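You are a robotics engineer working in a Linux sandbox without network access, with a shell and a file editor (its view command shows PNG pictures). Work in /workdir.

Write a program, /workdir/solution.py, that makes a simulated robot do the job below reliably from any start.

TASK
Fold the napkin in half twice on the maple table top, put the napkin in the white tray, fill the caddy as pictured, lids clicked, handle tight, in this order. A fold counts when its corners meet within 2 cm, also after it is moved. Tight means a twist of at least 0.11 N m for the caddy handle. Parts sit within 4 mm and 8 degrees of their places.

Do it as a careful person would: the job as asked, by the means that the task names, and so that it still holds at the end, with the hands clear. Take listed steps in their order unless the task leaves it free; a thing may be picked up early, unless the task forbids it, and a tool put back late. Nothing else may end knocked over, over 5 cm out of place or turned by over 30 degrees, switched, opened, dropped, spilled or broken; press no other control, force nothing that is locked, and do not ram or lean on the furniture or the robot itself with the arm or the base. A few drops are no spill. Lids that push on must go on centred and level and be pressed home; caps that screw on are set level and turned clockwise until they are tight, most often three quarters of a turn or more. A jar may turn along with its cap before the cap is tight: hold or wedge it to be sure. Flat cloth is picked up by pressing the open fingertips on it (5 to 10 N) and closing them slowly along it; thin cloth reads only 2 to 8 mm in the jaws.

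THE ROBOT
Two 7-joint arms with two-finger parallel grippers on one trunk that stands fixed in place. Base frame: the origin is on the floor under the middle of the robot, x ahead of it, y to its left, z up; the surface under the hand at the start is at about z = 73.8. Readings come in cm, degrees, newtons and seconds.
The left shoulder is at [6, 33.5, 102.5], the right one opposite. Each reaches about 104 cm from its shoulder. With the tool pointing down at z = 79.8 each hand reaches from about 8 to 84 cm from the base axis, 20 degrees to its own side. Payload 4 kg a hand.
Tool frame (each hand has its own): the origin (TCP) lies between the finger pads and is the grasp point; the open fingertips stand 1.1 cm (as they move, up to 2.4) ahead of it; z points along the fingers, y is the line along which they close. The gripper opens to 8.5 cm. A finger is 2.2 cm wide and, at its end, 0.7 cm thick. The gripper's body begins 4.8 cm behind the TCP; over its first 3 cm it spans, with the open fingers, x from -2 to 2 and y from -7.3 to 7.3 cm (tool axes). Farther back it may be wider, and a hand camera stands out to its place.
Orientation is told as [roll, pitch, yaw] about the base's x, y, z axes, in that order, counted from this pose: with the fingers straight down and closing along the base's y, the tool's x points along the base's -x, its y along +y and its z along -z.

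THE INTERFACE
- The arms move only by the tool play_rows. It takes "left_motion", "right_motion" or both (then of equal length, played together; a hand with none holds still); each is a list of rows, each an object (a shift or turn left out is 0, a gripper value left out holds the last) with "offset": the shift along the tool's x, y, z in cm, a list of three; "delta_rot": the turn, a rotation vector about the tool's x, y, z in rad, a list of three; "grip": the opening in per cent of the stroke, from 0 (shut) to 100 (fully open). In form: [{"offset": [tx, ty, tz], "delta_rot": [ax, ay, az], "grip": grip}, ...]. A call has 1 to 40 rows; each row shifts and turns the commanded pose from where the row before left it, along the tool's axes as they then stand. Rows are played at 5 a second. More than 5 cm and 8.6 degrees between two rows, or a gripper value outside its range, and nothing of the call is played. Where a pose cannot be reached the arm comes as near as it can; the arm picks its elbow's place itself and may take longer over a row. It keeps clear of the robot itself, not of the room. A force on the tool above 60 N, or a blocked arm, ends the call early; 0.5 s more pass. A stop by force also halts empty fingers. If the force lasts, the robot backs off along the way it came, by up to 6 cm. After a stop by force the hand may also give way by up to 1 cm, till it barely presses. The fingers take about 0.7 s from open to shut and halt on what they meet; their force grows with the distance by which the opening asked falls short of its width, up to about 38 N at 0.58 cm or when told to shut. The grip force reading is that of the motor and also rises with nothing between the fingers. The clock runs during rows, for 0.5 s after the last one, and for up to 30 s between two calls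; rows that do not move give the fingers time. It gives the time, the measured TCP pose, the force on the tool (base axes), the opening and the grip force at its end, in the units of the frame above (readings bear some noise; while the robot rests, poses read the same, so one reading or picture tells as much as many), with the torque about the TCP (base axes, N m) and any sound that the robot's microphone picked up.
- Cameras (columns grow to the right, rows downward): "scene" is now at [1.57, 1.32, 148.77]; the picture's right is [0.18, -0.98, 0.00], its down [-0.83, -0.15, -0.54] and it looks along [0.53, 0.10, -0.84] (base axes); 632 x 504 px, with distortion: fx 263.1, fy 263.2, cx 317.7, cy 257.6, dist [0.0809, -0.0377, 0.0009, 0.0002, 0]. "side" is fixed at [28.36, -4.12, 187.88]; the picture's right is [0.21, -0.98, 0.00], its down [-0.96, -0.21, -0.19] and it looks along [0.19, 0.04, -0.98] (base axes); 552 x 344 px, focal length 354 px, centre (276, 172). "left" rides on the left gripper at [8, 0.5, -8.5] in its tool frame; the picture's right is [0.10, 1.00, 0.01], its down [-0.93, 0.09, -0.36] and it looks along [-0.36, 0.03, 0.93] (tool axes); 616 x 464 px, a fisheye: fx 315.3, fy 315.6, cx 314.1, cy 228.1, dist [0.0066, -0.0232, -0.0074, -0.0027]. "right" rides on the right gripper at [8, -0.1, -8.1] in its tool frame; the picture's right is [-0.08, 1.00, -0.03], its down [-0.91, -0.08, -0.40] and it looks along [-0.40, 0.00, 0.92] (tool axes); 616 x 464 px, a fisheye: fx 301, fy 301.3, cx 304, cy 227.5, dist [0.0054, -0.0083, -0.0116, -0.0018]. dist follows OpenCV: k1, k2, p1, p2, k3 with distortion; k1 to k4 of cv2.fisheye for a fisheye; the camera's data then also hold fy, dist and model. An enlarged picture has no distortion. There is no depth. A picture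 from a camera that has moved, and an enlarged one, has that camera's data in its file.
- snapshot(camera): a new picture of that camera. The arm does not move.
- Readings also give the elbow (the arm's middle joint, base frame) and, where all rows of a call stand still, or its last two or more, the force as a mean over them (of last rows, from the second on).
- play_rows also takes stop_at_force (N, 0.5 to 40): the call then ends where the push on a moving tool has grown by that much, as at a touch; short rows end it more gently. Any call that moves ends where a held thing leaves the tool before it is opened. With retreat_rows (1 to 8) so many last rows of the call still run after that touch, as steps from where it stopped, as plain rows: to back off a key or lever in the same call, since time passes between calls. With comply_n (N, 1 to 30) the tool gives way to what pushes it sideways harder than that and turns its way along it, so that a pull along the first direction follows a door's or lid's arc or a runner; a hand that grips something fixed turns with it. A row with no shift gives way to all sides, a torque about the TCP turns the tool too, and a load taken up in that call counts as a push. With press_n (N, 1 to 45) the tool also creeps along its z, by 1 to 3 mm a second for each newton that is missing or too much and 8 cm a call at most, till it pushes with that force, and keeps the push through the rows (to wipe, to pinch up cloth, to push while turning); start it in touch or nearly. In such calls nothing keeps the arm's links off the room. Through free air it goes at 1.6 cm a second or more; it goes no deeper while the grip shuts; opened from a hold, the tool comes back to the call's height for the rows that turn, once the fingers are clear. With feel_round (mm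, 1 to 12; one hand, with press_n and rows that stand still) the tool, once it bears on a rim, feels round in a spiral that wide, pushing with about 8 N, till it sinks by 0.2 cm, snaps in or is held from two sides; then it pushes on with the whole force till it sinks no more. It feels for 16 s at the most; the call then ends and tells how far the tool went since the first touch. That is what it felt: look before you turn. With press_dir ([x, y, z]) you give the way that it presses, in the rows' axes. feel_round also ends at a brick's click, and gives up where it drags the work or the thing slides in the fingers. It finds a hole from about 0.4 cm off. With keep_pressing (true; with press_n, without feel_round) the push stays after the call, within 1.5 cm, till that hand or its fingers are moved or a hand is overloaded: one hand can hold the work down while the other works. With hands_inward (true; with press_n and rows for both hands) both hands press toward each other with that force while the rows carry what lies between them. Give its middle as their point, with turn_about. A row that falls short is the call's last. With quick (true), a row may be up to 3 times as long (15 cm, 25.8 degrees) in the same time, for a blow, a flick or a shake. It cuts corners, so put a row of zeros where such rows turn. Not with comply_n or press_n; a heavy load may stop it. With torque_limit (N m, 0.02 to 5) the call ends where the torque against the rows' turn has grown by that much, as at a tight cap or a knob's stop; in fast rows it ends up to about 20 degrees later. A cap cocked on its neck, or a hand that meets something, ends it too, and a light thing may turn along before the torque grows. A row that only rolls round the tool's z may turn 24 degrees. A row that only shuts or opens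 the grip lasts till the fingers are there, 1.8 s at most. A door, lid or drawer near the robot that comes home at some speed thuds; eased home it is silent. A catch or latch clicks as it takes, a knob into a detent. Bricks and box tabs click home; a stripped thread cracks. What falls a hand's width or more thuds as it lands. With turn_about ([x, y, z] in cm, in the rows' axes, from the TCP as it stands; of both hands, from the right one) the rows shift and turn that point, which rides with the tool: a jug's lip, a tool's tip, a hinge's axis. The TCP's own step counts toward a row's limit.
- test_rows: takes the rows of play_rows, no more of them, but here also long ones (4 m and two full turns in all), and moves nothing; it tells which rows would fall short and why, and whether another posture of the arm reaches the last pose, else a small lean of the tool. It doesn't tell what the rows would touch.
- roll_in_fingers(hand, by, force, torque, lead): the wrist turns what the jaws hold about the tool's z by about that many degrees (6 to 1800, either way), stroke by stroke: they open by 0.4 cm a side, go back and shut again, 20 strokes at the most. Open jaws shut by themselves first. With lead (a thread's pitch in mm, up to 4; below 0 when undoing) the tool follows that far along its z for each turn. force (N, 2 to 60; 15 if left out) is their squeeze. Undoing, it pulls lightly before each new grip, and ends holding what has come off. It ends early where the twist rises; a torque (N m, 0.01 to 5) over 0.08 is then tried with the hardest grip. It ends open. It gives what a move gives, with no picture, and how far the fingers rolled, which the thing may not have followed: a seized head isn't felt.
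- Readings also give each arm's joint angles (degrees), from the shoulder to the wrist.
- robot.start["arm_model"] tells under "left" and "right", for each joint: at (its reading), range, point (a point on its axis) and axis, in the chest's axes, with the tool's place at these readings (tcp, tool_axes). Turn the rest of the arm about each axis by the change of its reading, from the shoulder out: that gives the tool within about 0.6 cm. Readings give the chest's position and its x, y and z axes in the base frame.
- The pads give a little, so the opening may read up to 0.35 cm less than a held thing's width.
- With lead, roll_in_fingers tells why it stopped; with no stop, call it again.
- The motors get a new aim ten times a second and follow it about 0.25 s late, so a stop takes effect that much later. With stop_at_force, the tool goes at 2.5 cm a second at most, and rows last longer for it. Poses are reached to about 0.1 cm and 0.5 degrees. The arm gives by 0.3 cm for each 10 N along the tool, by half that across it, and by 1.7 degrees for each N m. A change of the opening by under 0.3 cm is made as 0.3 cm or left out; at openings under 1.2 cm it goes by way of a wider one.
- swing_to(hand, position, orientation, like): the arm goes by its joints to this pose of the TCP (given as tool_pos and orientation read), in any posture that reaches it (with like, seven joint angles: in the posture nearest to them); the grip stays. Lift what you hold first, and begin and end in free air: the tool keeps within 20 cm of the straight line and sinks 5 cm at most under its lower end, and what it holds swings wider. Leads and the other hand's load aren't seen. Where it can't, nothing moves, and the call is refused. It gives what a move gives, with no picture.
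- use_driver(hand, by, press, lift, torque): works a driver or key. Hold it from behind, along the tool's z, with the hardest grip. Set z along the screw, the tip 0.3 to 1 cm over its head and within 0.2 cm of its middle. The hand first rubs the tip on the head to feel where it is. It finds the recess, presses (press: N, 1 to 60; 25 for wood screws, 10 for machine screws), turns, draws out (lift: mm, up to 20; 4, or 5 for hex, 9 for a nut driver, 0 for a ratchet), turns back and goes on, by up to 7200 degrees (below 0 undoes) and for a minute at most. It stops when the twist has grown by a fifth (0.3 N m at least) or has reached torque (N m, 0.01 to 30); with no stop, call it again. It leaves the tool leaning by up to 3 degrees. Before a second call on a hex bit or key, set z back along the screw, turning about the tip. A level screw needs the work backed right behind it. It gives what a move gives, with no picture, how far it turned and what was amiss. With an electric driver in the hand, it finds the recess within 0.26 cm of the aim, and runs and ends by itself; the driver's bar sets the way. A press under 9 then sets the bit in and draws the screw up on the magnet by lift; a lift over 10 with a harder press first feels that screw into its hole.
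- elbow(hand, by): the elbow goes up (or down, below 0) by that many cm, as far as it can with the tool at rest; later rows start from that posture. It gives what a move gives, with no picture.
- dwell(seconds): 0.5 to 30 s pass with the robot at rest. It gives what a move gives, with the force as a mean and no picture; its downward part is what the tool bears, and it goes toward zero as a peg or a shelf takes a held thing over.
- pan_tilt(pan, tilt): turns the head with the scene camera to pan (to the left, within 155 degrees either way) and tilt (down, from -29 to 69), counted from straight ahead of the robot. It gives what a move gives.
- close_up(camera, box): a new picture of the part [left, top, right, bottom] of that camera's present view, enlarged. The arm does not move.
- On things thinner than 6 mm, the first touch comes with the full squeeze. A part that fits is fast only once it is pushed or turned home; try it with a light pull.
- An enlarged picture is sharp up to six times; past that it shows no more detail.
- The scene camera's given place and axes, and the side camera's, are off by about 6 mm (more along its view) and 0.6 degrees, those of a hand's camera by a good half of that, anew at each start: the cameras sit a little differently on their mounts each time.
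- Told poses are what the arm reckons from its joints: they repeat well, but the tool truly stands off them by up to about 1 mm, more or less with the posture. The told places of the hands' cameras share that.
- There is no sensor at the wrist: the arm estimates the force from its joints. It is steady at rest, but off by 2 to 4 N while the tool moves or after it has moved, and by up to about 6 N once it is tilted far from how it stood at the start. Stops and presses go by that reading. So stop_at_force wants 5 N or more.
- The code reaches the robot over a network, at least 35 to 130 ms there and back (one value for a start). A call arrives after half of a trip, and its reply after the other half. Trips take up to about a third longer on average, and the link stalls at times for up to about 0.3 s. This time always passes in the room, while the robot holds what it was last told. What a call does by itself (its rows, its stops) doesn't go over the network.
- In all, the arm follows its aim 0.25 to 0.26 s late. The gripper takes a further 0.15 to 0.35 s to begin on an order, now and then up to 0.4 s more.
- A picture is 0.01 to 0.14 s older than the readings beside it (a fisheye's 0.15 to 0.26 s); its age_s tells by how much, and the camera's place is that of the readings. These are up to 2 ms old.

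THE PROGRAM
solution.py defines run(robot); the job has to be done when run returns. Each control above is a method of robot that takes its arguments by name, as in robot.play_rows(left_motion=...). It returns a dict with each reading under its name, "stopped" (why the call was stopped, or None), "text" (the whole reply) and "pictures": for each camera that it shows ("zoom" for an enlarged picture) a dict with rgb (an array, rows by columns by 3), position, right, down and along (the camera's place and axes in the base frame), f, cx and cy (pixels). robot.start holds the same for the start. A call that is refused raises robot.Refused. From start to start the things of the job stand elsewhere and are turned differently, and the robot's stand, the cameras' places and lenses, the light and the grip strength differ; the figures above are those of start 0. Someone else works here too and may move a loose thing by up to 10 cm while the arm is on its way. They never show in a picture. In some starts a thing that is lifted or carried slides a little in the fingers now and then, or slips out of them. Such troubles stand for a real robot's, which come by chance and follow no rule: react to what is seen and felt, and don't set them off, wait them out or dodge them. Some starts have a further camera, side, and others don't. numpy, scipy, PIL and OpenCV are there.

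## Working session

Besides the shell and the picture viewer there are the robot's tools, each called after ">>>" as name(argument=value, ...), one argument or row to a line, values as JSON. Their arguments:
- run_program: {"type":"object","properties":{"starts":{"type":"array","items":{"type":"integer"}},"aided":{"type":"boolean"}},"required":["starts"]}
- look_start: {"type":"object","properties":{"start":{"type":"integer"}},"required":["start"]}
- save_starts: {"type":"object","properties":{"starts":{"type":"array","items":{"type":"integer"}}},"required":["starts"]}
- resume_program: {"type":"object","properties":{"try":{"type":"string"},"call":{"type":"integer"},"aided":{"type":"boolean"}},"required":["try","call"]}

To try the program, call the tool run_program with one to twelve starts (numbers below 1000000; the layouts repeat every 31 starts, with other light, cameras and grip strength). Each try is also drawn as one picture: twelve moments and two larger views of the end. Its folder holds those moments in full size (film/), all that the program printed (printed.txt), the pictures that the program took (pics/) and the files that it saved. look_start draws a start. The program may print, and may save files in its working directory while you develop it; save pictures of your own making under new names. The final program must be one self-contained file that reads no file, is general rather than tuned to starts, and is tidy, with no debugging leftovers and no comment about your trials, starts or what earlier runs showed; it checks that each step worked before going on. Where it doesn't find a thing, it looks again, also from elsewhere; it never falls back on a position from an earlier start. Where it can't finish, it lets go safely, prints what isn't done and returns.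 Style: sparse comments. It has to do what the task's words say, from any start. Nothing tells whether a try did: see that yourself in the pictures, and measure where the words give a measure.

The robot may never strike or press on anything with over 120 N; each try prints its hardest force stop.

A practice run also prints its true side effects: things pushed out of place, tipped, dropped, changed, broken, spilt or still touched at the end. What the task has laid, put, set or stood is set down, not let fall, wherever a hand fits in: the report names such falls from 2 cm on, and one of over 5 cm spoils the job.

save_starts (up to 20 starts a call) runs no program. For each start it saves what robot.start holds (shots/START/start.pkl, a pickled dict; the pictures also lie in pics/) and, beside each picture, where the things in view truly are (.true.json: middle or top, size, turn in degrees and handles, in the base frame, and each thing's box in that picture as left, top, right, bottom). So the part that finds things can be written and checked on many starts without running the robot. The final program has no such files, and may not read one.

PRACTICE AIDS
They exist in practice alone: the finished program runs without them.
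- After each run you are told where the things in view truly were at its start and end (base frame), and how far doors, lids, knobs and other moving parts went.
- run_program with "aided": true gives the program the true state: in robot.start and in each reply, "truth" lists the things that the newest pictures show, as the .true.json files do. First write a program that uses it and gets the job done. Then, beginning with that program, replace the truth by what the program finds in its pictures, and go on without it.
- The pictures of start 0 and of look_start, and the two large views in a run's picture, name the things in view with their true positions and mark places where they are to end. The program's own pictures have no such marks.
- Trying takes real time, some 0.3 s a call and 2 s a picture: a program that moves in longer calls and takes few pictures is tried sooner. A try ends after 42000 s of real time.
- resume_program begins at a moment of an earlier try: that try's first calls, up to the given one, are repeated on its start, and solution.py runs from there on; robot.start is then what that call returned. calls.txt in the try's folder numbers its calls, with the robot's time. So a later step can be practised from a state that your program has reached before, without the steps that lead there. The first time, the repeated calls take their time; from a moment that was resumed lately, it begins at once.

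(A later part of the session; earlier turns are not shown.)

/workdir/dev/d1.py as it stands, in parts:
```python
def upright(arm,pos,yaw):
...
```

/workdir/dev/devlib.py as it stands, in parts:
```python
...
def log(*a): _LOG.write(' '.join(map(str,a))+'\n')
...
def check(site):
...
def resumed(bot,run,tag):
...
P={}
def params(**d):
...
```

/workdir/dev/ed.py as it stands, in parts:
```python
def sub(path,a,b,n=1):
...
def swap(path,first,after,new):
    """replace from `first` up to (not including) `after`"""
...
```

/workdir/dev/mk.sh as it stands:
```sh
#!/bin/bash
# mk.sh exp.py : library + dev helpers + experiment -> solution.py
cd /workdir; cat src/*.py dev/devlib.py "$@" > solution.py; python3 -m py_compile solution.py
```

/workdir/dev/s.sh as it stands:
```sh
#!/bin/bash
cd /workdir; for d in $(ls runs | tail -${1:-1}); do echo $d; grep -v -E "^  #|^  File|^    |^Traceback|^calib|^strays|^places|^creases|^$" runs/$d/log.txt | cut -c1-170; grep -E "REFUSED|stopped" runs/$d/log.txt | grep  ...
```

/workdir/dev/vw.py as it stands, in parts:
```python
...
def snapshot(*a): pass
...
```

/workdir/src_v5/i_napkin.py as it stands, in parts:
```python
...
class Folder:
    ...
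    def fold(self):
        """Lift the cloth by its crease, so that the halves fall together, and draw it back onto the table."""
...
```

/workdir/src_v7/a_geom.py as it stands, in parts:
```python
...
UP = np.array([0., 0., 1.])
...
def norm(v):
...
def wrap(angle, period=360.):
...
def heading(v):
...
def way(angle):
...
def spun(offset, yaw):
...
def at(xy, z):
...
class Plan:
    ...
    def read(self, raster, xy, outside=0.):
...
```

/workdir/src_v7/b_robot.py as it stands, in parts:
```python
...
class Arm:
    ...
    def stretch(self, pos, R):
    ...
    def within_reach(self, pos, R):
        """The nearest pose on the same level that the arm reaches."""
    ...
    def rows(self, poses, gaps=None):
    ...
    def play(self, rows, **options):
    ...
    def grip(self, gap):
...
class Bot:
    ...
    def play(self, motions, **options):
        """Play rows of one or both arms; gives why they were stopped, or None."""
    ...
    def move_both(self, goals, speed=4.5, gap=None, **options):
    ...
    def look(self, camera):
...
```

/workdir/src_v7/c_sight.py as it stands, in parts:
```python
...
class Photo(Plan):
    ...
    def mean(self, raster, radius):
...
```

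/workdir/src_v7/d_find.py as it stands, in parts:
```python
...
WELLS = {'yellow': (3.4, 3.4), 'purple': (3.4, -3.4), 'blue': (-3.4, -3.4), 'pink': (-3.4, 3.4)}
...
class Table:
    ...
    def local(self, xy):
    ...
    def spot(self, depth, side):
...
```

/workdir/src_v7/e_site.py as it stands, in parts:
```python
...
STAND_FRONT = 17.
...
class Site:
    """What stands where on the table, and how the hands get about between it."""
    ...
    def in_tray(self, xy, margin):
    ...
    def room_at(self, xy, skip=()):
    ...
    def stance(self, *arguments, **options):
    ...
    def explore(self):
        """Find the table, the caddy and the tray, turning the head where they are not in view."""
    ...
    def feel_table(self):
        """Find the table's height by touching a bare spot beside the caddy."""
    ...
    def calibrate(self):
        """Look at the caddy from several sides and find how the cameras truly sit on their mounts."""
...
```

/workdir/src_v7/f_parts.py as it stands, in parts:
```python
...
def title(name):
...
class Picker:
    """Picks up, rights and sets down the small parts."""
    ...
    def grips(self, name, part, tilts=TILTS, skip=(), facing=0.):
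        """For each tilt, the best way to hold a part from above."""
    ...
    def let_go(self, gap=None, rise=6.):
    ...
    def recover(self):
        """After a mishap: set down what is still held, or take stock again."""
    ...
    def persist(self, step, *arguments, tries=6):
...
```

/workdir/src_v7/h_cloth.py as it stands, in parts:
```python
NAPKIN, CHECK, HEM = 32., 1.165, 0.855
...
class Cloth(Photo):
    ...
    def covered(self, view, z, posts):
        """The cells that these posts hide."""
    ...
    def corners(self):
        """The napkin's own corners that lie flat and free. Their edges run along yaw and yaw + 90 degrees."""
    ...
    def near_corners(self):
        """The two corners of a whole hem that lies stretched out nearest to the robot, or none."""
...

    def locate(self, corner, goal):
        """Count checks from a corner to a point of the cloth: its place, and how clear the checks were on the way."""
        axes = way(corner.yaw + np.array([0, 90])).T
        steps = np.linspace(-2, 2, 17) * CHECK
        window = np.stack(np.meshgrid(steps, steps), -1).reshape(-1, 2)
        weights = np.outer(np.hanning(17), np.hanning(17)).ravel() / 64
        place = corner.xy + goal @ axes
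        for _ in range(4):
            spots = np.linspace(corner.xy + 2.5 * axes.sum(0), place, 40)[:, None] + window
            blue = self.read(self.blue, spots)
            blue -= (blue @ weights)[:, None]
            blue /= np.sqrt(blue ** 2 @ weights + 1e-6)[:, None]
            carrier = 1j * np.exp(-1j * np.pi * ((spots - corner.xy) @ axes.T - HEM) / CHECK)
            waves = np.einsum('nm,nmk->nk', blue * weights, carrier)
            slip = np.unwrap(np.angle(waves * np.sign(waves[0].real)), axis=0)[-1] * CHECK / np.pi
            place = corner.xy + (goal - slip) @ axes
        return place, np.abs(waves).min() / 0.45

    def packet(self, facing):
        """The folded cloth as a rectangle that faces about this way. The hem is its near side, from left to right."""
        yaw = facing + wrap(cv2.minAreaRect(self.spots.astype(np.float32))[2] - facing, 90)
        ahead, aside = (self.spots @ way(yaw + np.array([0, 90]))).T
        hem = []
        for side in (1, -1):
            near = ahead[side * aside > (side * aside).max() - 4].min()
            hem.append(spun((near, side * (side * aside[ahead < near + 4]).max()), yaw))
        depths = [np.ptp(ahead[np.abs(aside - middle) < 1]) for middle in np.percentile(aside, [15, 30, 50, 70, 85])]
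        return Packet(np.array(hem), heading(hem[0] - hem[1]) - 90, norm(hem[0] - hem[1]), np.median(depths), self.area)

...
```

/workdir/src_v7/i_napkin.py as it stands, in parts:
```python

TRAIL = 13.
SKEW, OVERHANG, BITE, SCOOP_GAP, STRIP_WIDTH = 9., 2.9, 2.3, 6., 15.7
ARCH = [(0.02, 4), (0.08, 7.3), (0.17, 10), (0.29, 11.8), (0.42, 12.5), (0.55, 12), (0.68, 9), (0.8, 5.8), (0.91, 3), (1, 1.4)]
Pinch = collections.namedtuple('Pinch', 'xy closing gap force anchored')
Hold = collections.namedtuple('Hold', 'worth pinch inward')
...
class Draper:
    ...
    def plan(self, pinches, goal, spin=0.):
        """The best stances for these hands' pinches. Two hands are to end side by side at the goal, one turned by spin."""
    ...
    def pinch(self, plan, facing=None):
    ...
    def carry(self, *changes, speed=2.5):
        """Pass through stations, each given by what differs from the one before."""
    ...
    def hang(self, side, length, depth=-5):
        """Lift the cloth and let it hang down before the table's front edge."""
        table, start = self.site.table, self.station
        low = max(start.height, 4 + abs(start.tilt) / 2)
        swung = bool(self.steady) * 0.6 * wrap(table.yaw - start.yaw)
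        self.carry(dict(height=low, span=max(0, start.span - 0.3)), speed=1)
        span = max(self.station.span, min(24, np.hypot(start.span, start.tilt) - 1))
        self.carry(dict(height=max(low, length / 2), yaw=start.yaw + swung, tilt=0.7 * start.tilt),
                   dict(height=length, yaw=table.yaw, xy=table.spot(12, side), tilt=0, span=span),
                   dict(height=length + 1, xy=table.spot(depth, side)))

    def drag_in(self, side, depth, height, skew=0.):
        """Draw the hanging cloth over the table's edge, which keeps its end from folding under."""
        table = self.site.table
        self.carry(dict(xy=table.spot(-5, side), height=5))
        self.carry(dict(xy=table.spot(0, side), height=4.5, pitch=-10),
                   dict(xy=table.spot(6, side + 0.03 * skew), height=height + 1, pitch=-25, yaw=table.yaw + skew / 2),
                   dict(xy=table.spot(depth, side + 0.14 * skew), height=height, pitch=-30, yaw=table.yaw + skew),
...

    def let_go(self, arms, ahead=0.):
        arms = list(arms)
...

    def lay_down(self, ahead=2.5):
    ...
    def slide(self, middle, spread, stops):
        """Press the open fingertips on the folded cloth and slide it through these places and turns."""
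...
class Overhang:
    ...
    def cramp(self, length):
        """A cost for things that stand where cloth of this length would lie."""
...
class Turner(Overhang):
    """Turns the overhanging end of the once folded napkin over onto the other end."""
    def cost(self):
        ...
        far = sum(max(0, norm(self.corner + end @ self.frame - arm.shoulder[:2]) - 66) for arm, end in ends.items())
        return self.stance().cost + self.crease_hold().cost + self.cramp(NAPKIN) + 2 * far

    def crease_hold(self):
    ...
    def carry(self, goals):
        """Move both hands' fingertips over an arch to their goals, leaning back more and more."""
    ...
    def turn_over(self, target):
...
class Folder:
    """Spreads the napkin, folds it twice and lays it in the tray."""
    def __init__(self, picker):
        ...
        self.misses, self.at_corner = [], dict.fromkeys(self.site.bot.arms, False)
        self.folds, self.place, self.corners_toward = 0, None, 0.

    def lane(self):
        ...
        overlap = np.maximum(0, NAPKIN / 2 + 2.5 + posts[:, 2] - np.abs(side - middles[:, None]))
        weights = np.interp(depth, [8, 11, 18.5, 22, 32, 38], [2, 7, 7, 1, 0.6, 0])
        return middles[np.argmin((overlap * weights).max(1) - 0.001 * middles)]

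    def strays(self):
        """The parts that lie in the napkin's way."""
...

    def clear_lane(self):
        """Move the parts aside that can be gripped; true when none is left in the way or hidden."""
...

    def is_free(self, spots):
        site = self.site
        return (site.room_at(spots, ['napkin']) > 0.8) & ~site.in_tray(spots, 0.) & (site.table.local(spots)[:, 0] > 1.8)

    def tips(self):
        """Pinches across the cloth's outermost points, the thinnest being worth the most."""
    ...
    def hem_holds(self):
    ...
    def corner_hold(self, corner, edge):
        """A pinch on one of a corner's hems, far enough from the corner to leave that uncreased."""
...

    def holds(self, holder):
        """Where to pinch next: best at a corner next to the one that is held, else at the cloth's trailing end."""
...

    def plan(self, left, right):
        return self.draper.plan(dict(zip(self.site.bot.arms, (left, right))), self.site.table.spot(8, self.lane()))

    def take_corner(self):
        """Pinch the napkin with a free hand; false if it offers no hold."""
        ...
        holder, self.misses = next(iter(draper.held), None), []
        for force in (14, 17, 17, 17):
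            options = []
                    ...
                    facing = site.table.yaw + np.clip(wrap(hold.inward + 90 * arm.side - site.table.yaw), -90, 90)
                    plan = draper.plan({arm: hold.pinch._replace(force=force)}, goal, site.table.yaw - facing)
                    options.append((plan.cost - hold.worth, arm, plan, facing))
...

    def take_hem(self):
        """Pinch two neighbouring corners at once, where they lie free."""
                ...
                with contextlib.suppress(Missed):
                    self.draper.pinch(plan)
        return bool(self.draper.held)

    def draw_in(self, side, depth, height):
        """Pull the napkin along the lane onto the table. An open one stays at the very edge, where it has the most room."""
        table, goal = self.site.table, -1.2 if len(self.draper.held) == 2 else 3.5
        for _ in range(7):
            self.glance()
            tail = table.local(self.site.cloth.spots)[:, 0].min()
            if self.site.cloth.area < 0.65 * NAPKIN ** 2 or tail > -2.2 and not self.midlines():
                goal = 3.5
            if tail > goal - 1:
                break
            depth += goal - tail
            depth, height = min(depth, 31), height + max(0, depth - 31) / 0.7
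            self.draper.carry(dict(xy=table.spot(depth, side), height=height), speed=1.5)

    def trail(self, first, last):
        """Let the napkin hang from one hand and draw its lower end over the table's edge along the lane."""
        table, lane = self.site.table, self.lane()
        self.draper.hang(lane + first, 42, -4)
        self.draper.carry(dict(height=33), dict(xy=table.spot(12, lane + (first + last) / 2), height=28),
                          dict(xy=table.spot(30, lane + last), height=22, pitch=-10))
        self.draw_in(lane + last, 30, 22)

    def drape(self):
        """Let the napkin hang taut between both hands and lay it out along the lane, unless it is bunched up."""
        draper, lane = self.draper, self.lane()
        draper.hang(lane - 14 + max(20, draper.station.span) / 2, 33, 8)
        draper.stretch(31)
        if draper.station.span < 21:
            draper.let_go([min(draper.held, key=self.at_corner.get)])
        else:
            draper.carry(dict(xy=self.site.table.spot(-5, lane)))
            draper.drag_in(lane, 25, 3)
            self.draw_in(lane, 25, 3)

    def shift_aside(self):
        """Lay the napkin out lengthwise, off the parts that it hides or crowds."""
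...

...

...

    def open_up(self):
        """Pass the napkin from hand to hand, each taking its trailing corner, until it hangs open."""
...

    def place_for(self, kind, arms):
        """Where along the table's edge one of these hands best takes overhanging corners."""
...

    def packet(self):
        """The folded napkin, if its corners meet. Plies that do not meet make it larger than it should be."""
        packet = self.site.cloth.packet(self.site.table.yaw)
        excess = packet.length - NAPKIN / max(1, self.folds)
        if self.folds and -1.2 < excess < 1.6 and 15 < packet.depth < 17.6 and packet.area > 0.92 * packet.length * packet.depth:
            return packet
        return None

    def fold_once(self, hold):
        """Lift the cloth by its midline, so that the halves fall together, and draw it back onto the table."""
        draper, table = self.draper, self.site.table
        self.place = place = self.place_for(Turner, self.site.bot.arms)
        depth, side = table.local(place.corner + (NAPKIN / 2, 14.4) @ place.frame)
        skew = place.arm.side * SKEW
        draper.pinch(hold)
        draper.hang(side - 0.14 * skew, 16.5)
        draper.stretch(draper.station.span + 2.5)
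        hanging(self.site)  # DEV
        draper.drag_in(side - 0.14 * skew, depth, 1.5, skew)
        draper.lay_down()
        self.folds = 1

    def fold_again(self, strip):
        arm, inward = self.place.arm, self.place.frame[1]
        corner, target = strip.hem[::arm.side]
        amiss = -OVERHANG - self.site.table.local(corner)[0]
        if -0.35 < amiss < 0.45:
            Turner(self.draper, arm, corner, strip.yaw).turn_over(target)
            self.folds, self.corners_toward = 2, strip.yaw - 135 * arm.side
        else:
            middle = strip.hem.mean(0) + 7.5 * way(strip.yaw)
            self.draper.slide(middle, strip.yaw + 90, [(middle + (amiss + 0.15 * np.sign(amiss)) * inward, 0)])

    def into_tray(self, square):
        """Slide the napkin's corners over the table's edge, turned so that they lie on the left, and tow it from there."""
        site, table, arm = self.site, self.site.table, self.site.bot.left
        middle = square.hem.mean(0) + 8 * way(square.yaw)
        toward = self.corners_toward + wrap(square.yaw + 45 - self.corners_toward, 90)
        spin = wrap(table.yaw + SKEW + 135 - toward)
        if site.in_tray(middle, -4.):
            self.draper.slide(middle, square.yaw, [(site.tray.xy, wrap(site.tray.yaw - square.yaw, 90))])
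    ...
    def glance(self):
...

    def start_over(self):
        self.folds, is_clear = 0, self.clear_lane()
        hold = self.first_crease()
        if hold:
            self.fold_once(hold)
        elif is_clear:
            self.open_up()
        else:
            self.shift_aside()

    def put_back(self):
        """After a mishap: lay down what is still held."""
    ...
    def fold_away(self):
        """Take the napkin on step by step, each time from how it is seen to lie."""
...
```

```bash
cd /workdir && cat > /tmp/e.py <<'EOF'
exec(open('dev/ed.py').read())
sub('i','''TRAIL = 13.
''','''TRAIL, FREE_LENGTH, WHOLE_HEM = 13., 27.9, 30.6
BACK_ARCH = [(19.6, 8.5), (14.6, 10.7), (11.6, 10.7), (8.6, 9.3), (5.1, 6.5), (0.6, 2.8), (0.6, 0.6)]
''')
sub('i','''yaw=start.yaw + swung, tilt=0.7 * start.tilt),''','''yaw=start.yaw + swung, tilt=0.7 * start.tilt, pitch=0),''')
sub('i','''    def drag_in(self, side, depth, height, skew=0.):''','''    def drag_in(self, side, depth):''')
swap('i','''                   dict(xy=table.spot(6, side + 0.03 * skew)''','''    def let_go(self, arms''','''                   dict(xy=table.spot(6, side), height=5.5, pitch=-25),
                   dict(xy=table.spot(depth, side), height=4.5, pitch=-30), speed=1.5)

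    def fold_back(self, side):
        """Carry the held hem back over the cloth and let it fall over the table's edge, where it cannot tuck under."""
        bot, table, gaps = self.bot, self.site.table, np.linspace(1, 4, 4)
        self.carry(*(dict(xy=table.spot(depth, side), height=height, pitch=-10) for depth, height in BACK_ARCH), speed=1.5)
        corners(self.site, 'down')  # DEV
        self.held = {}
        bot.play({arm: arm.rows([(arm.pos - at(table.inward, 0) * gap / 2, arm.axes) for gap in gaps], gaps) for arm in bot.arms})
        bot.move_both({arm: (arm.within_reach(arm.pos + 8 * UP, arm.axes), None) for arm in bot.arms}, speed=2)

''')
sub('i','''        return self.stance().cost + self.crease_hold().cost + self.cramp(NAPKIN) + 2 * far
''','''        track = self.corner + list(itertools.product((0, NAPKIN), range(0, 31, 2))) @ self.frame
        tight = max(0, 3 - self.site.room_at(track, ['napkin', 'tray', 'caddy']).min())
        return self.stance().cost + self.crease_hold().cost + self.cramp(NAPKIN) + 2 * far + 40 * tight
''')
sub('i','''np.interp(depth, [8, 11, 18.5, 22, 32, 38], [2, 7, 7, 1, 0.6, 0])''','''np.interp(depth, [14, 19, 32, 38], [7, 1, 0.6, 0])''')
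swap('i','''    def clear_lane(self):''','''    def is_free(''','''    def effort(self, name):
        """How hard a part is to grip; a low one with cloth close round it may be half covered."""
        part, cloth = self.site.parts[name], self.site.cloth
        around = np.sum(np.linalg.norm(cloth.spots - part.xy, axis=1) < 3.5) * cloth.cell ** 2
        return min(grip.cost for grip in self.picker.grips(name, part)) + 15 * around * (name[0] != 'shaker')

    def clear_lane(self):
        """Move the parts aside that can be gripped; true when none is left in the way or hidden."""
        for _ in range(12):
            costs = {name: self.effort(name) for name in self.strays()}
            log('strays', {title(n): round(c) for n, c in costs.items()}) if costs else 0  # DEV
            if not costs or min(costs.values()) > 70:
                break
            try:
                self.picker.persist(self.put_aside, min(costs, key=costs.get), tries=2)
            except Trouble:
                self.picker.recover()
                return False
        log('parts', len(self.site.parts), len(self.hidden)) if len(self.site.parts) < 9 else 0  # DEV
        return not self.strays() and (len(self.site.parts) == 2 * len(WELLS) + 1 or len(self.hidden) < 8)

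''')
swap('i','''    def holds(self, holder):''','''    def plan(self, left, right):''','''    def ply_holds(self):
        """Light pinches well inside the cloth, which take its upper ply alone and so undo a fold."""
        spots = self.site.cloth.inner_spots()
        return [Hold(150 if self.folds else -100, Pinch(spots[np.argmax(spots @ way(yaw))], yaw + 45, 4.5, 7, False), yaw + 180)
                for yaw in self.site.table.yaw + np.array([135, -135])]

    def holds(self, holder):
        """Where to pinch next: best at a corner next to the one that is held, else at the cloth's trailing end."""
        site, holds = self.site, self.tips() + self.hem_holds() + self.ply_holds()
        for corner, edge in itertools.product(site.cloth.corners, (0, 1)):
            hold = self.corner_hold(corner, edge)
            if holder and 18 < norm(holder.tip - at(corner.xy, site.table.z)) < 33:
                askew = abs(wrap(heading(holder.tip[:2] - corner.xy) - corner.yaw - 90 * (1 - edge)))
                hold = hold._replace(worth=hold.worth + np.interp(askew, [20, 45], [60, 0]))
            holds.append(hold)
        spots = np.array([hold.pinch.xy for hold in holds])
        flaws = sum(40 * (np.linalg.norm(spots - miss, axis=1) < 2.5) for miss in self.misses) + 300 * ~self.is_free(spots)
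        if holder:
            apart = np.linalg.norm(spots - holder.tip[:2], axis=1)
            too_near = (apart < 17) | ((holder.tip[:2] - spots) @ site.table.inward < 4)
            flaws = flaws + 2.5 * site.table.local(spots)[:, 0] + np.abs(apart - 27) + 400 * too_near
        return sorted((hold._replace(worth=hold.worth - flaw) for hold, flaw in zip(holds, flaws)), key=lambda hold: -hold.worth)

''')
sub('i','''        return (site.room_at(spots, ['napkin']) > 0.8) & ~site.in_tray(spots, 0.) & (site.table.local(spots)[:, 0] > 1.8)''',
'''        by_rim = site.in_tray(spots, 0.) & ~site.in_tray(spots, -5.)
        return (site.room_at(spots, ['napkin']) > 0.8) & ~by_rim & (site.table.local(spots)[:, 0] > 2.8)''')
sub('i','''        for force in (14, 17, 17, 17):''','''        for harder in (0, 3, 3, 4):''')
sub('i','''hold.pinch._replace(force=force)}''','''hold.pinch._replace(force=hold.pinch.force + harder)}''')
sub('i','''                    self.draper.pinch(plan)
        return''','''                    self.draper.pinch(plan)
                    self.at_corner = dict.fromkeys(self.site.bot.arms, True)
        return''')
swap('i','''    def draw_in(self''','''    def shift_aside(''','''    def draw_in(self, side, depth, height):
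        """Pull the napkin along the lane until all of it, or a corner for the free hand, is on the table."""
        table, held = self.site.table, self.draper.held
        for _ in range(7):
            self.glance()
            tail = table.local(self.site.cloth.spots)[:, 0].min()
            if tail > 0.8 or len(held) == 1 and self.holds(*held)[0].worth > 60:
                break
            depth += (2 if len(held) == 2 else 3.5) - tail
            depth, height = min(depth, 31), height + max(0, depth - 31) / 0.7
            self.draper.carry(dict(xy=table.spot(depth, side), height=height), speed=1.5)

    def trail(self, first, last):
        """Let the napkin hang from one hand and draw it over the table's edge along the lane."""
        table, lane = self.site.table, self.lane()
        self.draper.hang(lane + first, 42, -4)
        self.draper.carry(dict(height=18), dict(xy=table.spot(12, lane + (first + last) / 2), height=13),
                          dict(xy=table.spot(30, lane + last), height=9, pitch=-10))
        self.draw_in(lane + last, 30, 9)

    def drape(self):
        """Let the napkin hang taut between both hands and lay it out along the lane, unless it is bunched up."""
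        draper, lane = self.draper, self.lane()
        draper.hang(lane - 14 + max(20, draper.station.span) / 2, 33, 8)
        draper.stretch(32)
        if draper.station.span < 21:
            draper.let_go([min(draper.held, key=self.at_corner.get)])
        else:
            draper.carry(dict(xy=self.site.table.spot(-5, lane)))
            draper.drag_in(lane, 29.8)
            self.draw_in(lane, 29.8, 4.5)

''')
swap('i','''    def open_up(self):''','''    def place_for(''','''    def open_hem(self):
        """The near corners of the draped napkin; none if an edge is turned over, which shortens the hem."""
        cloth = self.site.cloth
        pair = cloth.near_corners() if len(self.draper.held) == 2 and cloth.area > 0.6 * NAPKIN ** 2 else ()
        return pair if pair and norm(pair[0].xy - pair[1].xy) > WHOLE_HEM else ()

    def weaker_hand(self):
        """A hold at a corner is worth keeping, and so is the newer one and one with a corner before it."""
        order = list(self.draper.held)
        return min(order, key=lambda arm: 50 * self.at_corner[arm] + 25 * order.index(arm) + self.holds(arm)[0].worth)

    def open_up(self):
        """Pass the napkin from hand to hand until it lies open; true if both hands took it up together."""
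        draper = self.draper
        together = not self.folds and self.take_hem()
        if not together:
            self.take_corner()
        self.folds = 0
        for turns_left in range(7, -1, -1):
            if len(draper.held) == 2:
                with contextlib.suppress(Slipped):
                    self.drape()
            if len(draper.held) == 1:
                self.trail(*next(iter(draper.held)).side * np.array([-4, 7]))
            if not draper.held or not turns_left or self.open_hem():
                break
            together = False
            if len(draper.held) == 2:
                draper.let_go([self.weaker_hand()])
            if not self.take_corner():
                break
        return together and bool(self.open_hem())

    def free_length(self):
        """How much cloth lies between the hands and the near hem; None unless both hold it squarely by their corners."""
        table, station = self.site.table, self.draper.station
        lengths = np.array([(station.xy - corner.xy) @ table.inward for corner in self.open_hem()])
        log('lengths', lengths, 'span %.1f' % station.span, 'side', np.array([(c.xy - station.xy) @ table.leftward for c in self.open_hem()]))  # DEV
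        return lengths.mean() if station.span > WHOLE_HEM and np.abs(lengths - FREE_LENGTH).max() < 0.9 else None

''')
swap('i','''    def packet(self):''','''    def into_tray(''','''    def packet(self):
        """The folded napkin, if its corners meet. Plies that do not meet make it larger than it should be."""
        packet = self.site.cloth.packet(self.site.table.yaw)
        excess = packet.length - NAPKIN / max(1, self.folds)
        if self.folds and -1.2 < excess < 1.6 and 15 < packet.depth < 17.6 and packet.area > 0.92 * packet.length * packet.depth:
            return packet
        return None

    def fold_once(self, length):
        """Draw half of the napkin onto the table and turn the rest back, so that both hems hang over the edge alike."""
        draper, table = self.draper, self.site.table
        self.place = self.place_for(Turner, self.site.bot.arms)
        side = table.local(self.place.corner + NAPKIN / 2 * self.place.frame[0])[1]
        draper.hang(side, 33)
        draper.drag_in(side, length - 3.3)
        self.glance()
        corners(self.site, 'half')  # DEV
        depths, sides = table.local(self.site.cloth.spots).T
        sides = sides[np.abs(depths - 3) < 2]
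        log('sides', np.array([sides.min(), sides.max()]) - side)  # DEV
        side += np.clip((sides.min() + sides.max()) / 2 - side, -1, 1)
        draper.fold_back(side)
        self.folds = 1
        corners(self.site, 'opened')  # DEV
        self.slide_strip(np.array([table.spot(-4.3, side + end * NAPKIN / 2) for end in (1, -1)]))

    def slide_strip(self, hem):
        """Bring the once folded napkin to where one end overhangs, pressing nearer to the end that has farther to go."""
        table, side = self.site.table, self.place.arm.side
        corner, far = hem[::side]
        yaw = heading(hem[0] - hem[1]) - 90
        spin = wrap(table.yaw + side * SKEW - yaw)
        amiss = np.array([0, NAPKIN * np.sin(np.radians(SKEW))]) - OVERHANG - table.local(hem[::side])[:, 0]
        offset = (far - corner) * (1 + abs(amiss[1]) / np.abs(amiss).sum()) / 3 + 9 * way(yaw)
        goal = corner + (amiss[0] + 0.15 * np.sign(amiss[0])) * table.inward + spun(offset, spin)
        self.draper.slide(corner + offset, yaw + 90, [(goal, spin)])

    def fold_again(self, strip):
        table, arm = self.site.table, self.place.arm
        corner, target = strip.hem[::arm.side]
        if -0.45 < table.local(corner)[0] + OVERHANG < 0.35 and abs(wrap(strip.yaw - table.yaw) - arm.side * SKEW) < 3:
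            Turner(self.draper, arm, corner, strip.yaw).turn_over(target)
            self.folds, self.corners_toward = 2, strip.yaw - 135 * arm.side
        else:
            self.slide_strip(strip.hem)

''')
swap('i','''    def start_over(self):''','''    def put_back(''','''    def start_over(self):
        if not self.clear_lane():
            self.shift_aside()
        elif self.open_up() and self.free_length():
            self.fold_once(self.free_length())
        elif self.draper.held:
            self.draper.lay_down()

''')
swap('h','''    def locate(self''','''    def packet(self''','''    def inner_spots(self):
        depth = ndimage.distance_transform_edt(self.mask) * self.cell
        return self.xy[depth >= min(6., 0.9 * depth.max())]

''')
EOF
python3 /tmp/e.py && cat > dev/t5.py <<'EOF'
@guarded
def run(bot):
    P['cap']=480
    site=Site(bot)
    site.explore(); site.feel_table(); site.calibrate(); check(site); snapshot(site)
    p=Picker(site); F=Folder(p); log('lane',F.lane())
    try: F.fold_away(); log('NAPKIN DONE',SPY.now)
    except Trouble as t: log('NAPKIN FAILED',t)
EOF
dev/mk.sh dev/t5.py; cat dev/queue.json; cat > dev/u5.py <<'EOF'
@guarded
def run(bot):
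    params(run='083_start29',tag=5,cap=200)
    site,F=resumed(bot,P['run'],P['tag'])
    try: F.fold_away(); log('NAPKIN DONE',SPY.now)
    except Trouble as t: log('NAPKIN FAILED',t)
EOF
dev/mk.sh dev/u5.py
```

```text
[]
```

>>> resume_program(
  try="083_start29",
  call=120,
  aided=true,
)

```text
start 29: the program ran to its end; ended at 496 s after 122 calls; force stops 0; side effects: none; picture: runs/099_start29/film.png
truly, at the start (base frame, cm): napkin middle [48.3, 6.0, 76.9], its own corners [[44.6, 18.7, 76.2], [42.5, 8.9, 74.8], [57.5, -2.0, 74.8], [43.6, 9.2, 79.1]], 21% lying open; maple table top top [60.6, 42.9, 74.8], turned -93.0 degrees; tray top [55.7, 34.8, 75.2], turned -122.0 degrees; sprinkle caddy middle [51.9, -22.0, 76.6], turned -96.0 degrees; pink sprinkle shaker middle [33.8, -16.0, 77.8], turned 10.0 degrees; blue sprinkle shaker middle [39.4, -23.1, 77.8], turned 50.0 degrees; yellow sprinkle shaker middle [27.3, 1.8, 77.8], turned -50.0 degrees; purple sprinkle shaker middle [41.0, -36.0, 77.8], turned -99.0 degrees; pink shaker lid middle [37.1, 4.9, 75.5], turned 48.0 degrees; blue shaker lid middle [55.6, -33.0, 75.5], turned -99.0 degrees; yellow shaker lid middle [34.6, -10.1, 75.5], turned -133.0 degrees; purple shaker lid middle [30.5, -22.2, 75.5], turned 132.0 degrees; caddy handle middle [29.9, -31.8, 76.2], turned 25.0 degrees; white tray middle [55.7, 34.8, 75.8], turned -122.0 degrees; caddy leaflet middle [75.0, -10.0, 88.0], turned -91.0 degrees
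truly, at the end (base frame, cm): napkin middle [42.8, 2.8, 75.0], its own corners [[50.9, 16.8, 74.9], [59.1, -5.5, 74.8], [27.2, -7.9, 74.8], [27.5, 18.3, 74.9]], 78% lying open; maple table top top [60.6, 42.9, 74.8], turned -93.0 degrees; tray top [55.7, 34.8, 75.2], turned -122.0 degrees; sprinkle caddy middle [51.9, -22.0, 76.6], turned -96.0 degrees; pink sprinkle shaker middle [48.1, -33.3, 77.8], turned -23.0 degrees; blue sprinkle shaker middle [39.4, -23.1, 77.8], turned 50.0 degrees; yellow sprinkle shaker middle [39.2, -30.0, 77.8], turned -53.0 degrees; purple sprinkle shaker middle [41.0, -36.0, 77.8], turned -99.0 degrees; pink shaker lid middle [61.9, -35.0, 75.5], turned -14.0 degrees; blue shaker lid middle [55.6, -33.0, 75.5], turned -99.0 degrees; yellow shaker lid middle [36.0, -34.8, 75.5], turned -176.0 degrees; purple shaker lid middle [30.5, -22.2, 75.5], turned 132.0 degrees; caddy handle middle [29.9, -31.8, 76.2], turned 25.0 degrees; white pack middle [36.7, 57.6, 75.8], turned -116.0 degrees; pink pack middle [40.0, 65.0, 75.8], turned -91.0 degrees; blue pack middle [53.1, 57.8, 75.8], turned -101.0 degrees
```

```bash
cd /workdir && dev/s.sh 1; python3 dev/pv.py 4 390 $(ls runs | tail -1):9
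```

```text
099_start29
take -74 (4.7, 14, True)
pinched 0 [('right', [2.8, 58.9], 0.56)]
NAP 10 call 138 0.45
take -78 (4.7, 14, True)
pinched 26 [('left', [8.4, 33.0], 0.0)]
NAP 11 call 148 0.42
take -5 (5.6, 17, False)
pinched 2 [('left', [5.2, 47.5], 1.2)]
stretched 24.6 -> 32.0 pull 0.3 1
NAP 12 call 159 0.57
take -92 (4.7, 14, True)
pinched 1 [('left', [11.3, 39.0], 0.44)]
stretched 19.1 -> 25.9 pull 2.3 1
NAP 13 call 176 0.56
take -121 (4.7, 14, True)
pinched 2 [('right', [4.5, 49.2], 0.72)]
stretched 23.5 -> 26.8 pull 2.6 1
NAP 14 call 195 0.7
take -121 (4.7, 14, True)
pinched 2 [('left', [3.8, 34.1], 0.56)]
stretched 23.6 -> 27.3 pull 3.4 1
NAP 15 call 212 0.75
take -112 (4.7, 14, True)
PRINT 225 the right hand does not reach its place; looking again
NAP 16 call 242 0.78
NAPKIN FAILED the napkin does not lie folded in the tray
  #222 swing_to REFUSED it found no way there; nothing moved
  #225 swing_to REFUSED it found no way there; nothing moved
 t494.8 
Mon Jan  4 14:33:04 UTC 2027
```

View /workdir/pics/m.png

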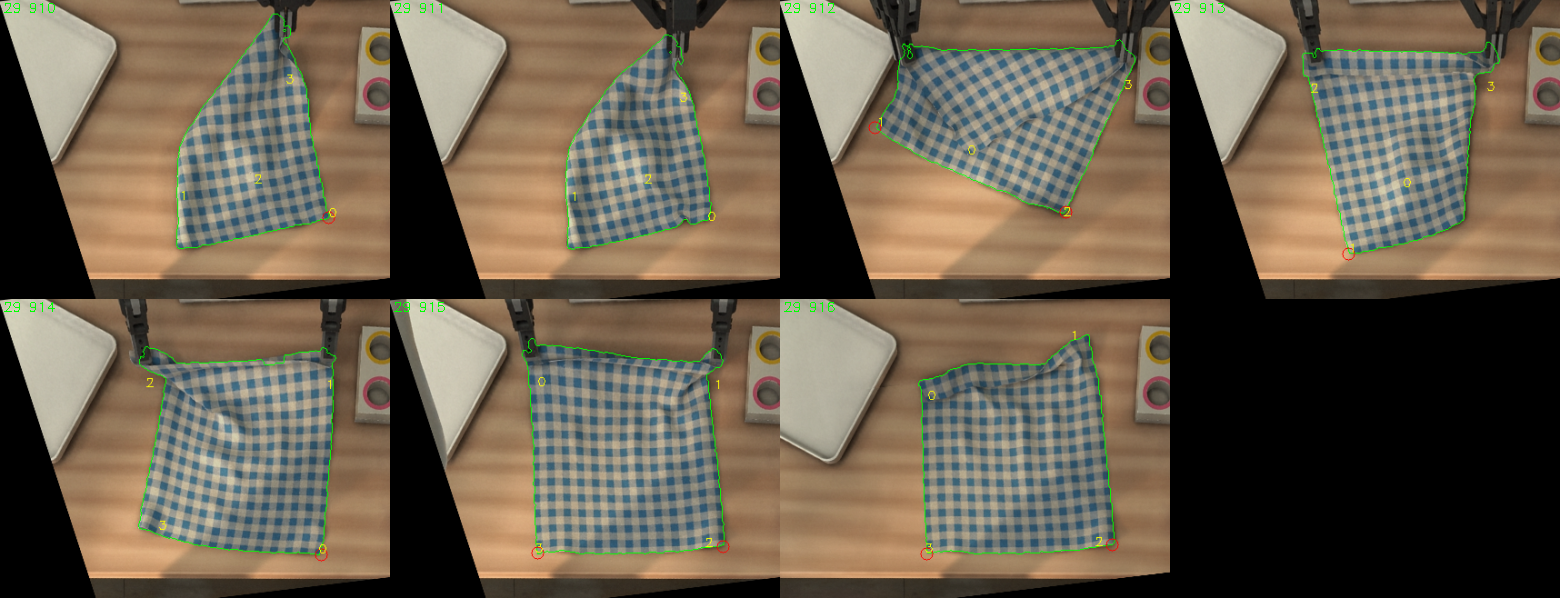

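```bash
cd /workdir && cat > /tmp/e.py <<'EOF'
exec(open('dev/ed.py').read())
sub('i','''        span = max(self.station.span, min(24, np.hypot(start.span, start.tilt) - 1))''','''        span = np.clip(self.station.span, min(24, np.hypot(start.span, start.tilt) - 1), NAPKIN)''')
sub('i','''np.abs(apart - 27) + 400 * too_near
''','''np.abs(apart - 27) + 400 * too_near
            swing = np.degrees(np.arccos((holder.tip[:2] - spots) @ site.table.leftward * holder.side / apart))
            flaws += self.is_draped * np.interp(swing, [60, 72], [0, 100])
''')
sub('i','''        """Where to pinch next: best at a corner next to the one that is held, else at the cloth's trailing end."""''',
'''        """Where to pinch next: best at a corner next to the one that is held, else at the cloth's trailing end.

        The crease between two hands only falls open again if the next hold does not swing it upright.
        """''')
sub('i','''        self.folds, self.place, self.corners_toward = 0, None, 0.''','''        self.is_draped, self.folds, self.place, self.corners_toward = False, 0, None, 0.''')
swap('i','''        self.draper.hang(lane + first, 42, -4)''','''    def drape(self)''','''        channel = table.spot(0, lane + first)[0] - STAND_FRONT
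        self.is_draped = False
        self.draper.hang(lane + first, 44, -np.clip(channel - 2, 4, 8))
        self.draper.carry(dict(height=34), dict(xy=table.spot(4, lane + first), height=24),
                          dict(xy=table.spot(14, lane + (first + last) / 2), height=14),
                          dict(xy=table.spot(30, lane + last), height=9, pitch=-10))
        self.draw_in(lane + last, 30, 9)

''')
sub('i','''            draper.drag_in(lane, 29.8)
''','''            draper.drag_in(lane, 29.8)
            self.is_draped = True
''')
sub('i','''and so is the newer one and one with a corner before it.''','''and so is one that leaves a good hold for the other hand.''')
sub('i','''+ 25 * order.index(arm)''','''- 15 * order.index(arm)''')
sub('i','''[:, 0] > 2.8)''','''[:, 0] > 2.4)''')
EOF
python3 /tmp/e.py; cat > dev/u5.py <<'EOF'
@guarded
def run(bot):
    params(run='083_start29',tag=5,cap=200)
    site,F=resumed(bot,P['run'],P['tag']); tb=site.table
    a,b=site.cloth.near_corners()
    if tb.local(a.xy)[0]<0.5:
        m=(a.xy+b.xy)/2+21*tb.inward; F.draper.slide(m,tb.yaw+90,[(m+3*tb.inward,0)]); F.look()
    try: F.fold_away(); log('NAPKIN DONE',SPY.now)
    except Trouble as t: log('NAPKIN FAILED',t)
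EOF
dev/mk.sh dev/u5.py
```

```text
(no output)
```

>>> resume_program(
  try="083_start29",
  call=120,
  aided=true,
)

```text
start 29: the program ran to its end; ended at 457 s after 144 calls; force stops 0; side effects: none; picture: runs/100_start29/film.png
truly, at the start (base frame, cm): napkin middle [48.3, 6.0, 76.9], its own corners [[44.6, 18.7, 76.2], [42.5, 8.9, 74.8], [57.5, -2.0, 74.8], [43.6, 9.2, 79.1]], 21% lying open; maple table top top [60.6, 42.9, 74.8], turned -93.0 degrees; tray top [55.7, 34.8, 75.2], turned -122.0 degrees; sprinkle caddy middle [51.9, -22.0, 76.6], turned -96.0 degrees; pink sprinkle shaker middle [33.8, -16.0, 77.8], turned 10.0 degrees; blue sprinkle shaker middle [39.4, -23.1, 77.8], turned 50.0 degrees; yellow sprinkle shaker middle [27.3, 1.8, 77.8], turned -50.0 degrees; purple sprinkle shaker middle [41.0, -36.0, 77.8], turned -99.0 degrees; pink shaker lid middle [37.1, 4.9, 75.5], turned 48.0 degrees; blue shaker lid middle [55.6, -33.0, 75.5], turned -99.0 degrees; yellow shaker lid middle [34.6, -10.1, 75.5], turned -133.0 degrees; purple shaker lid middle [30.5, -22.2, 75.5], turned 132.0 degrees; caddy handle middle [29.9, -31.8, 76.2], turned 25.0 degrees; white tray middle [55.7, 34.8, 75.8], turned -122.0 degrees; caddy leaflet middle [75.0, -10.0, 88.0], turned -91.0 degrees
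truly, at the end (base frame, cm): napkin middle [42.8, 3.5, 74.8], its own corners [[53.4, 19.3, 74.9], [52.8, -12.7, 74.9], [26.4, -12.1, 74.8], [27.7, 20.3, 74.8]], 92% lying open; maple table top top [60.6, 42.9, 74.8], turned -93.0 degrees; tray top [55.7, 34.8, 75.2], turned -122.0 degrees; sprinkle caddy middle [51.9, -22.0, 76.6], turned -96.0 degrees; pink sprinkle shaker middle [48.1, -33.3, 77.8], turned -23.0 degrees; blue sprinkle shaker middle [39.4, -23.1, 77.8], turned 50.0 degrees; yellow sprinkle shaker middle [39.2, -30.0, 77.8], turned -53.0 degrees; purple sprinkle shaker middle [41.0, -36.0, 77.8], turned -99.0 degrees; pink shaker lid middle [61.9, -35.0, 75.5], turned -14.0 degrees; blue shaker lid middle [55.6, -33.0, 75.5], turned -99.0 degrees; yellow shaker lid middle [36.0, -34.8, 75.5], turned -176.0 degrees; purple shaker lid middle [30.5, -22.2, 75.5], turned 132.0 degrees; caddy handle middle [29.9, -31.8, 76.2], turned 25.0 degrees; white pack middle [36.7, 57.6, 75.8], turned -116.0 degrees; pink pack middle [40.0, 65.0, 75.8], turned -91.0 degrees; blue pack middle [53.1, 57.8, 75.8], turned -101.0 degrees
```

```bash
cd /workdir && dev/s.sh 1; python3 dev/pv.py 4 390 $(ls runs | tail -1):9
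```

```text
100_start29
slide left 2
NAP 10 call 144 0.89
pinched 13 [('left', [4.1, 58.0], 0.56), ('right', [5.4, 28.2], 0.52)]
stretched 29.7 -> 31.7 pull 0.8 7
NAP 11 call 162 0.83
lengths [26.61 26.63] span 31.7 side [ 15.87 -15.81]
NAP 12 call 176 0.9
pinched 8 [('left', [6.9, 58.6], 0.2), ('right', [6.8, 28.2], 0.32)]
stretched 30.4 -> 31.4 pull 0.8 4
NAP 13 call 191 0.88
lengths [26.9  26.43] span 31.4 side [ 15.71 -16.86]
NAP 14 call 205 0.92
pinched 9 [('left', [6.6, 58.6], 0.52), ('right', [6.9, 27.7], 0.2)]
stretched 30.5 -> 31.3 pull 1.2 3
NAP 15 call 219 0.86
lengths [27.05 26.74] span 31.3 side [ 15.7  -16.57]
NAP 16 call 235 0.92
pinched 9 [('left', [6.3, 58.4], 0.2), ('right', [6.8, 27.7], 0.2)]
stretched 30.5 -> 31.4 pull 1.1 4
NAP 17 call 250 0.87
lengths [26.91 26.59] span 31.4 side [ 16.01 -16.56]
NAP 18 call 264 0.92
NAPKIN FAILED the napkin does not lie folded in the tray
 t456.0 
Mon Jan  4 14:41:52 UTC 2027
```

View /workdir/pics/m.png

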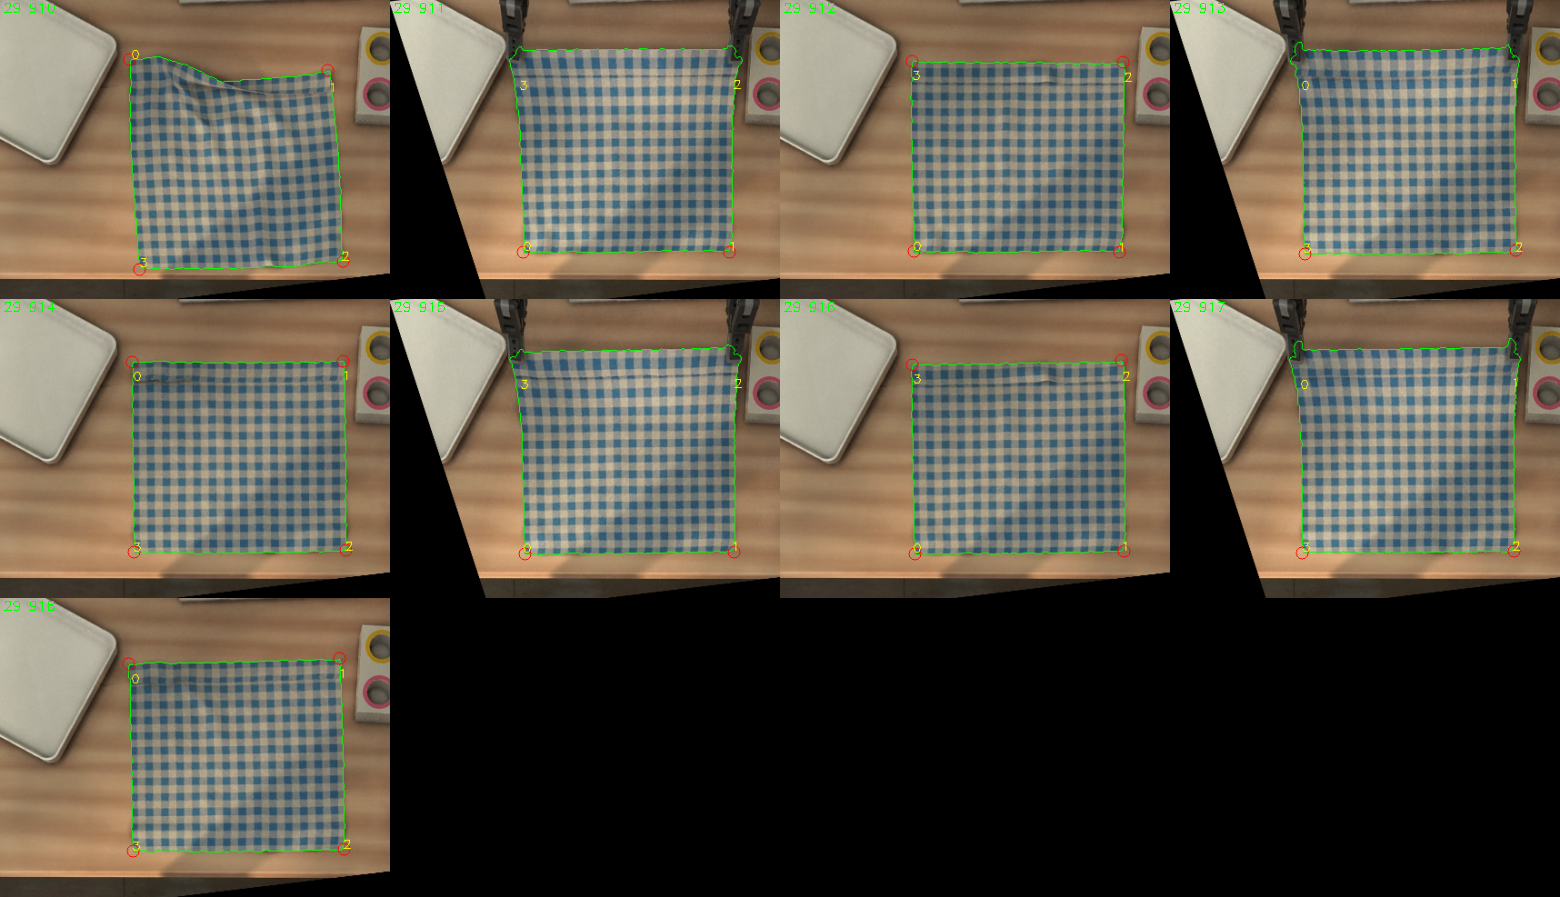

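```bash
cd /workdir && sed -i 's/13., 27.9, 30.6/13., 26.75, 30.6/; s/length - 3.3)/length - 2.15)/' src/i_napkin.py && dev/mk.sh dev/u5.py
```

```text
(no output)
```

>>> resume_program(
  try="083_start29",
  call=120,
  aided=true,
)

```text
start 29: the program ran to its end; ended at 440 s after 139 calls; force stops 0; side effects: none; picture: runs/101_start29/film.png
truly, at the start (base frame, cm): napkin middle [48.3, 6.0, 76.9], its own corners [[44.6, 18.7, 76.2], [42.5, 8.9, 74.8], [57.5, -2.0, 74.8], [43.6, 9.2, 79.1]], 21% lying open; maple table top top [60.6, 42.9, 74.8], turned -93.0 degrees; tray top [55.7, 34.8, 75.2], turned -122.0 degrees; sprinkle caddy middle [51.9, -22.0, 76.6], turned -96.0 degrees; pink sprinkle shaker middle [33.8, -16.0, 77.8], turned 10.0 degrees; blue sprinkle shaker middle [39.4, -23.1, 77.8], turned 50.0 degrees; yellow sprinkle shaker middle [27.3, 1.8, 77.8], turned -50.0 degrees; purple sprinkle shaker middle [41.0, -36.0, 77.8], turned -99.0 degrees; pink shaker lid middle [37.1, 4.9, 75.5], turned 48.0 degrees; blue shaker lid middle [55.6, -33.0, 75.5], turned -99.0 degrees; yellow shaker lid middle [34.6, -10.1, 75.5], turned -133.0 degrees; purple shaker lid middle [30.5, -22.2, 75.5], turned 132.0 degrees; caddy handle middle [29.9, -31.8, 76.2], turned 25.0 degrees; white tray middle [55.7, 34.8, 75.8], turned -122.0 degrees; caddy leaflet middle [75.0, -10.0, 88.0], turned -91.0 degrees
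truly, at the end (base frame, cm): napkin middle [32.9, -5.4, 75.0], its own corners [[26.0, -13.4, 75.3], [25.6, -13.2, 74.9], [26.2, -13.6, 74.9], [26.4, -13.9, 75.0]], 27% lying open; maple table top top [60.6, 42.9, 74.8], turned -93.0 degrees; tray top [55.7, 34.8, 75.2], turned -122.0 degrees; sprinkle caddy middle [51.9, -22.0, 76.6], turned -96.0 degrees; pink sprinkle shaker middle [48.1, -33.3, 77.8], turned -23.0 degrees; blue sprinkle shaker middle [39.4, -23.1, 77.8], turned 50.0 degrees; yellow sprinkle shaker middle [39.2, -30.0, 77.8], turned -53.0 degrees; purple sprinkle shaker middle [41.0, -36.0, 77.8], turned -99.0 degrees; pink shaker lid middle [61.9, -35.0, 75.5], turned -14.0 degrees; blue shaker lid middle [55.6, -33.0, 75.5], turned -99.0 degrees; yellow shaker lid middle [36.0, -34.8, 75.5], turned -176.0 degrees; purple shaker lid middle [30.5, -22.2, 75.5], turned 132.0 degrees; caddy handle middle [29.9, -31.8, 76.2], turned 25.0 degrees; white pack middle [36.7, 57.6, 75.8], turned -116.0 degrees; pink pack middle [40.0, 65.0, 75.8], turned -91.0 degrees; blue pack middle [53.1, 57.8, 75.8], turned -101.0 degrees
```

```bash
cd /workdir && dev/s.sh 1; python3 dev/pv.py 4 390 $(ls runs | tail -1):9
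```

```text
101_start29
slide left 2
NAP 10 call 144 0.89
pinched 12 [('left', [4.1, 58.0], 0.56), ('right', [5.3, 28.4], 0.48)]
stretched 29.5 -> 31.6 pull 0.7 7
NAP 11 call 162 0.85
lengths [26.75 26.76] span 31.6 side [ 15.72 -16.12]
lengths [26.75 26.76] span 31.6 side [ 15.72 -16.12]
NAP 12 call 167 0.86
  half -2.0,57.3,-0.6 -1.6,25.5,-0.3 23.2,25.4,4.0 23.0,58.0,3.5 g 0.2 0.2 call 168
sides [-16.86  15.65]
  down -0.1,57.3,-4.7 -0.7,25.5,-4.6 -0.7,24.9,0.0 -1.0,57.5,-0.4 g 0.2 0.2 call 170
  opened -0.1,57.2,-4.7 -0.3,25.5,-4.7 -1.0,25.2,-4.0 -1.2,57.4,-3.8 g 4.0 4.0 call 173
slide right 3
NAP 13 call 189 0.5 -2.2,56.3,-3.5 0.9,25.9,0.1 1.6,25.6,0.1 -2.5,56.5,-2.2 near [1.3 0.8 0.8 1.3] spread 31.2
packet [[-3.6, 56.7], [0.9, 25.1]] [ 31.99  16.27 522.88]
slide right 3
NAP 14 call 203 0.5 -2.4,56.2,-3.1 2.3,26.0,0.1 3.0,25.7,0.1 -2.5,56.5,-1.9 near [1.2 0.8 0.8 1.2] spread 31.3
packet [[-3.9, 56.5], [2.4, 25.1]] [ 32.04  16.45 525.96]
slide right 3
NAP 15 call 217 0.51 -2.8,56.1,-1.7 2.3,26.0,0.1 2.9,25.7,0.1 -2.2,56.4,-1.0 near [0.9 0.7 0.7 0.9] spread 31.1
packet [[-3.7, 56.4], [2.3, 25.2]] [ 31.82  16.57 529.63]
slide right 3
NAP 16 call 231 0.51 -2.2,56.5,-0.9 2.3,26.0,0.1 2.9,25.7,0.1 -1.6,56.7,-0.3 near [0.9 0.7 0.7 0.9] spread 31.4
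packet [[-3.0, 56.6], [2.3, 25.1]] [ 31.89  16.56 532.12]
pull 0.4
NAP 17 call 242 0.48 -1.4,56.9,1.6 2.7,26.1,0.1 3.4,25.9,0.1 -0.7,57.0,1.6 near [0.7 0.7 0.7 0.7] spread 31.5
arc 12 [[-24.0, 16.0], [-27.0, -12.0]]
  over 2.5,27.9,3.7 2.6,26.1,0.1 3.3,25.7,0.1 3.2,28.0,3.7 g 0.16 0.36 call 244
NAP 18 call 259 0.27 3.0,25.9,0.5 2.6,26.1,0.1 3.2,25.7,0.1 3.5,25.4,0.2 near [0.5 0.6 0.4 0.4] spread 1.1
packet [[0.5, 41.4], [2.6, 24.9]] [ 16.66  16.57 274.97]
NAPKIN FAILED the napkin does not lie folded in the tray
 t439.2 
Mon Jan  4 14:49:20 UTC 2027
```

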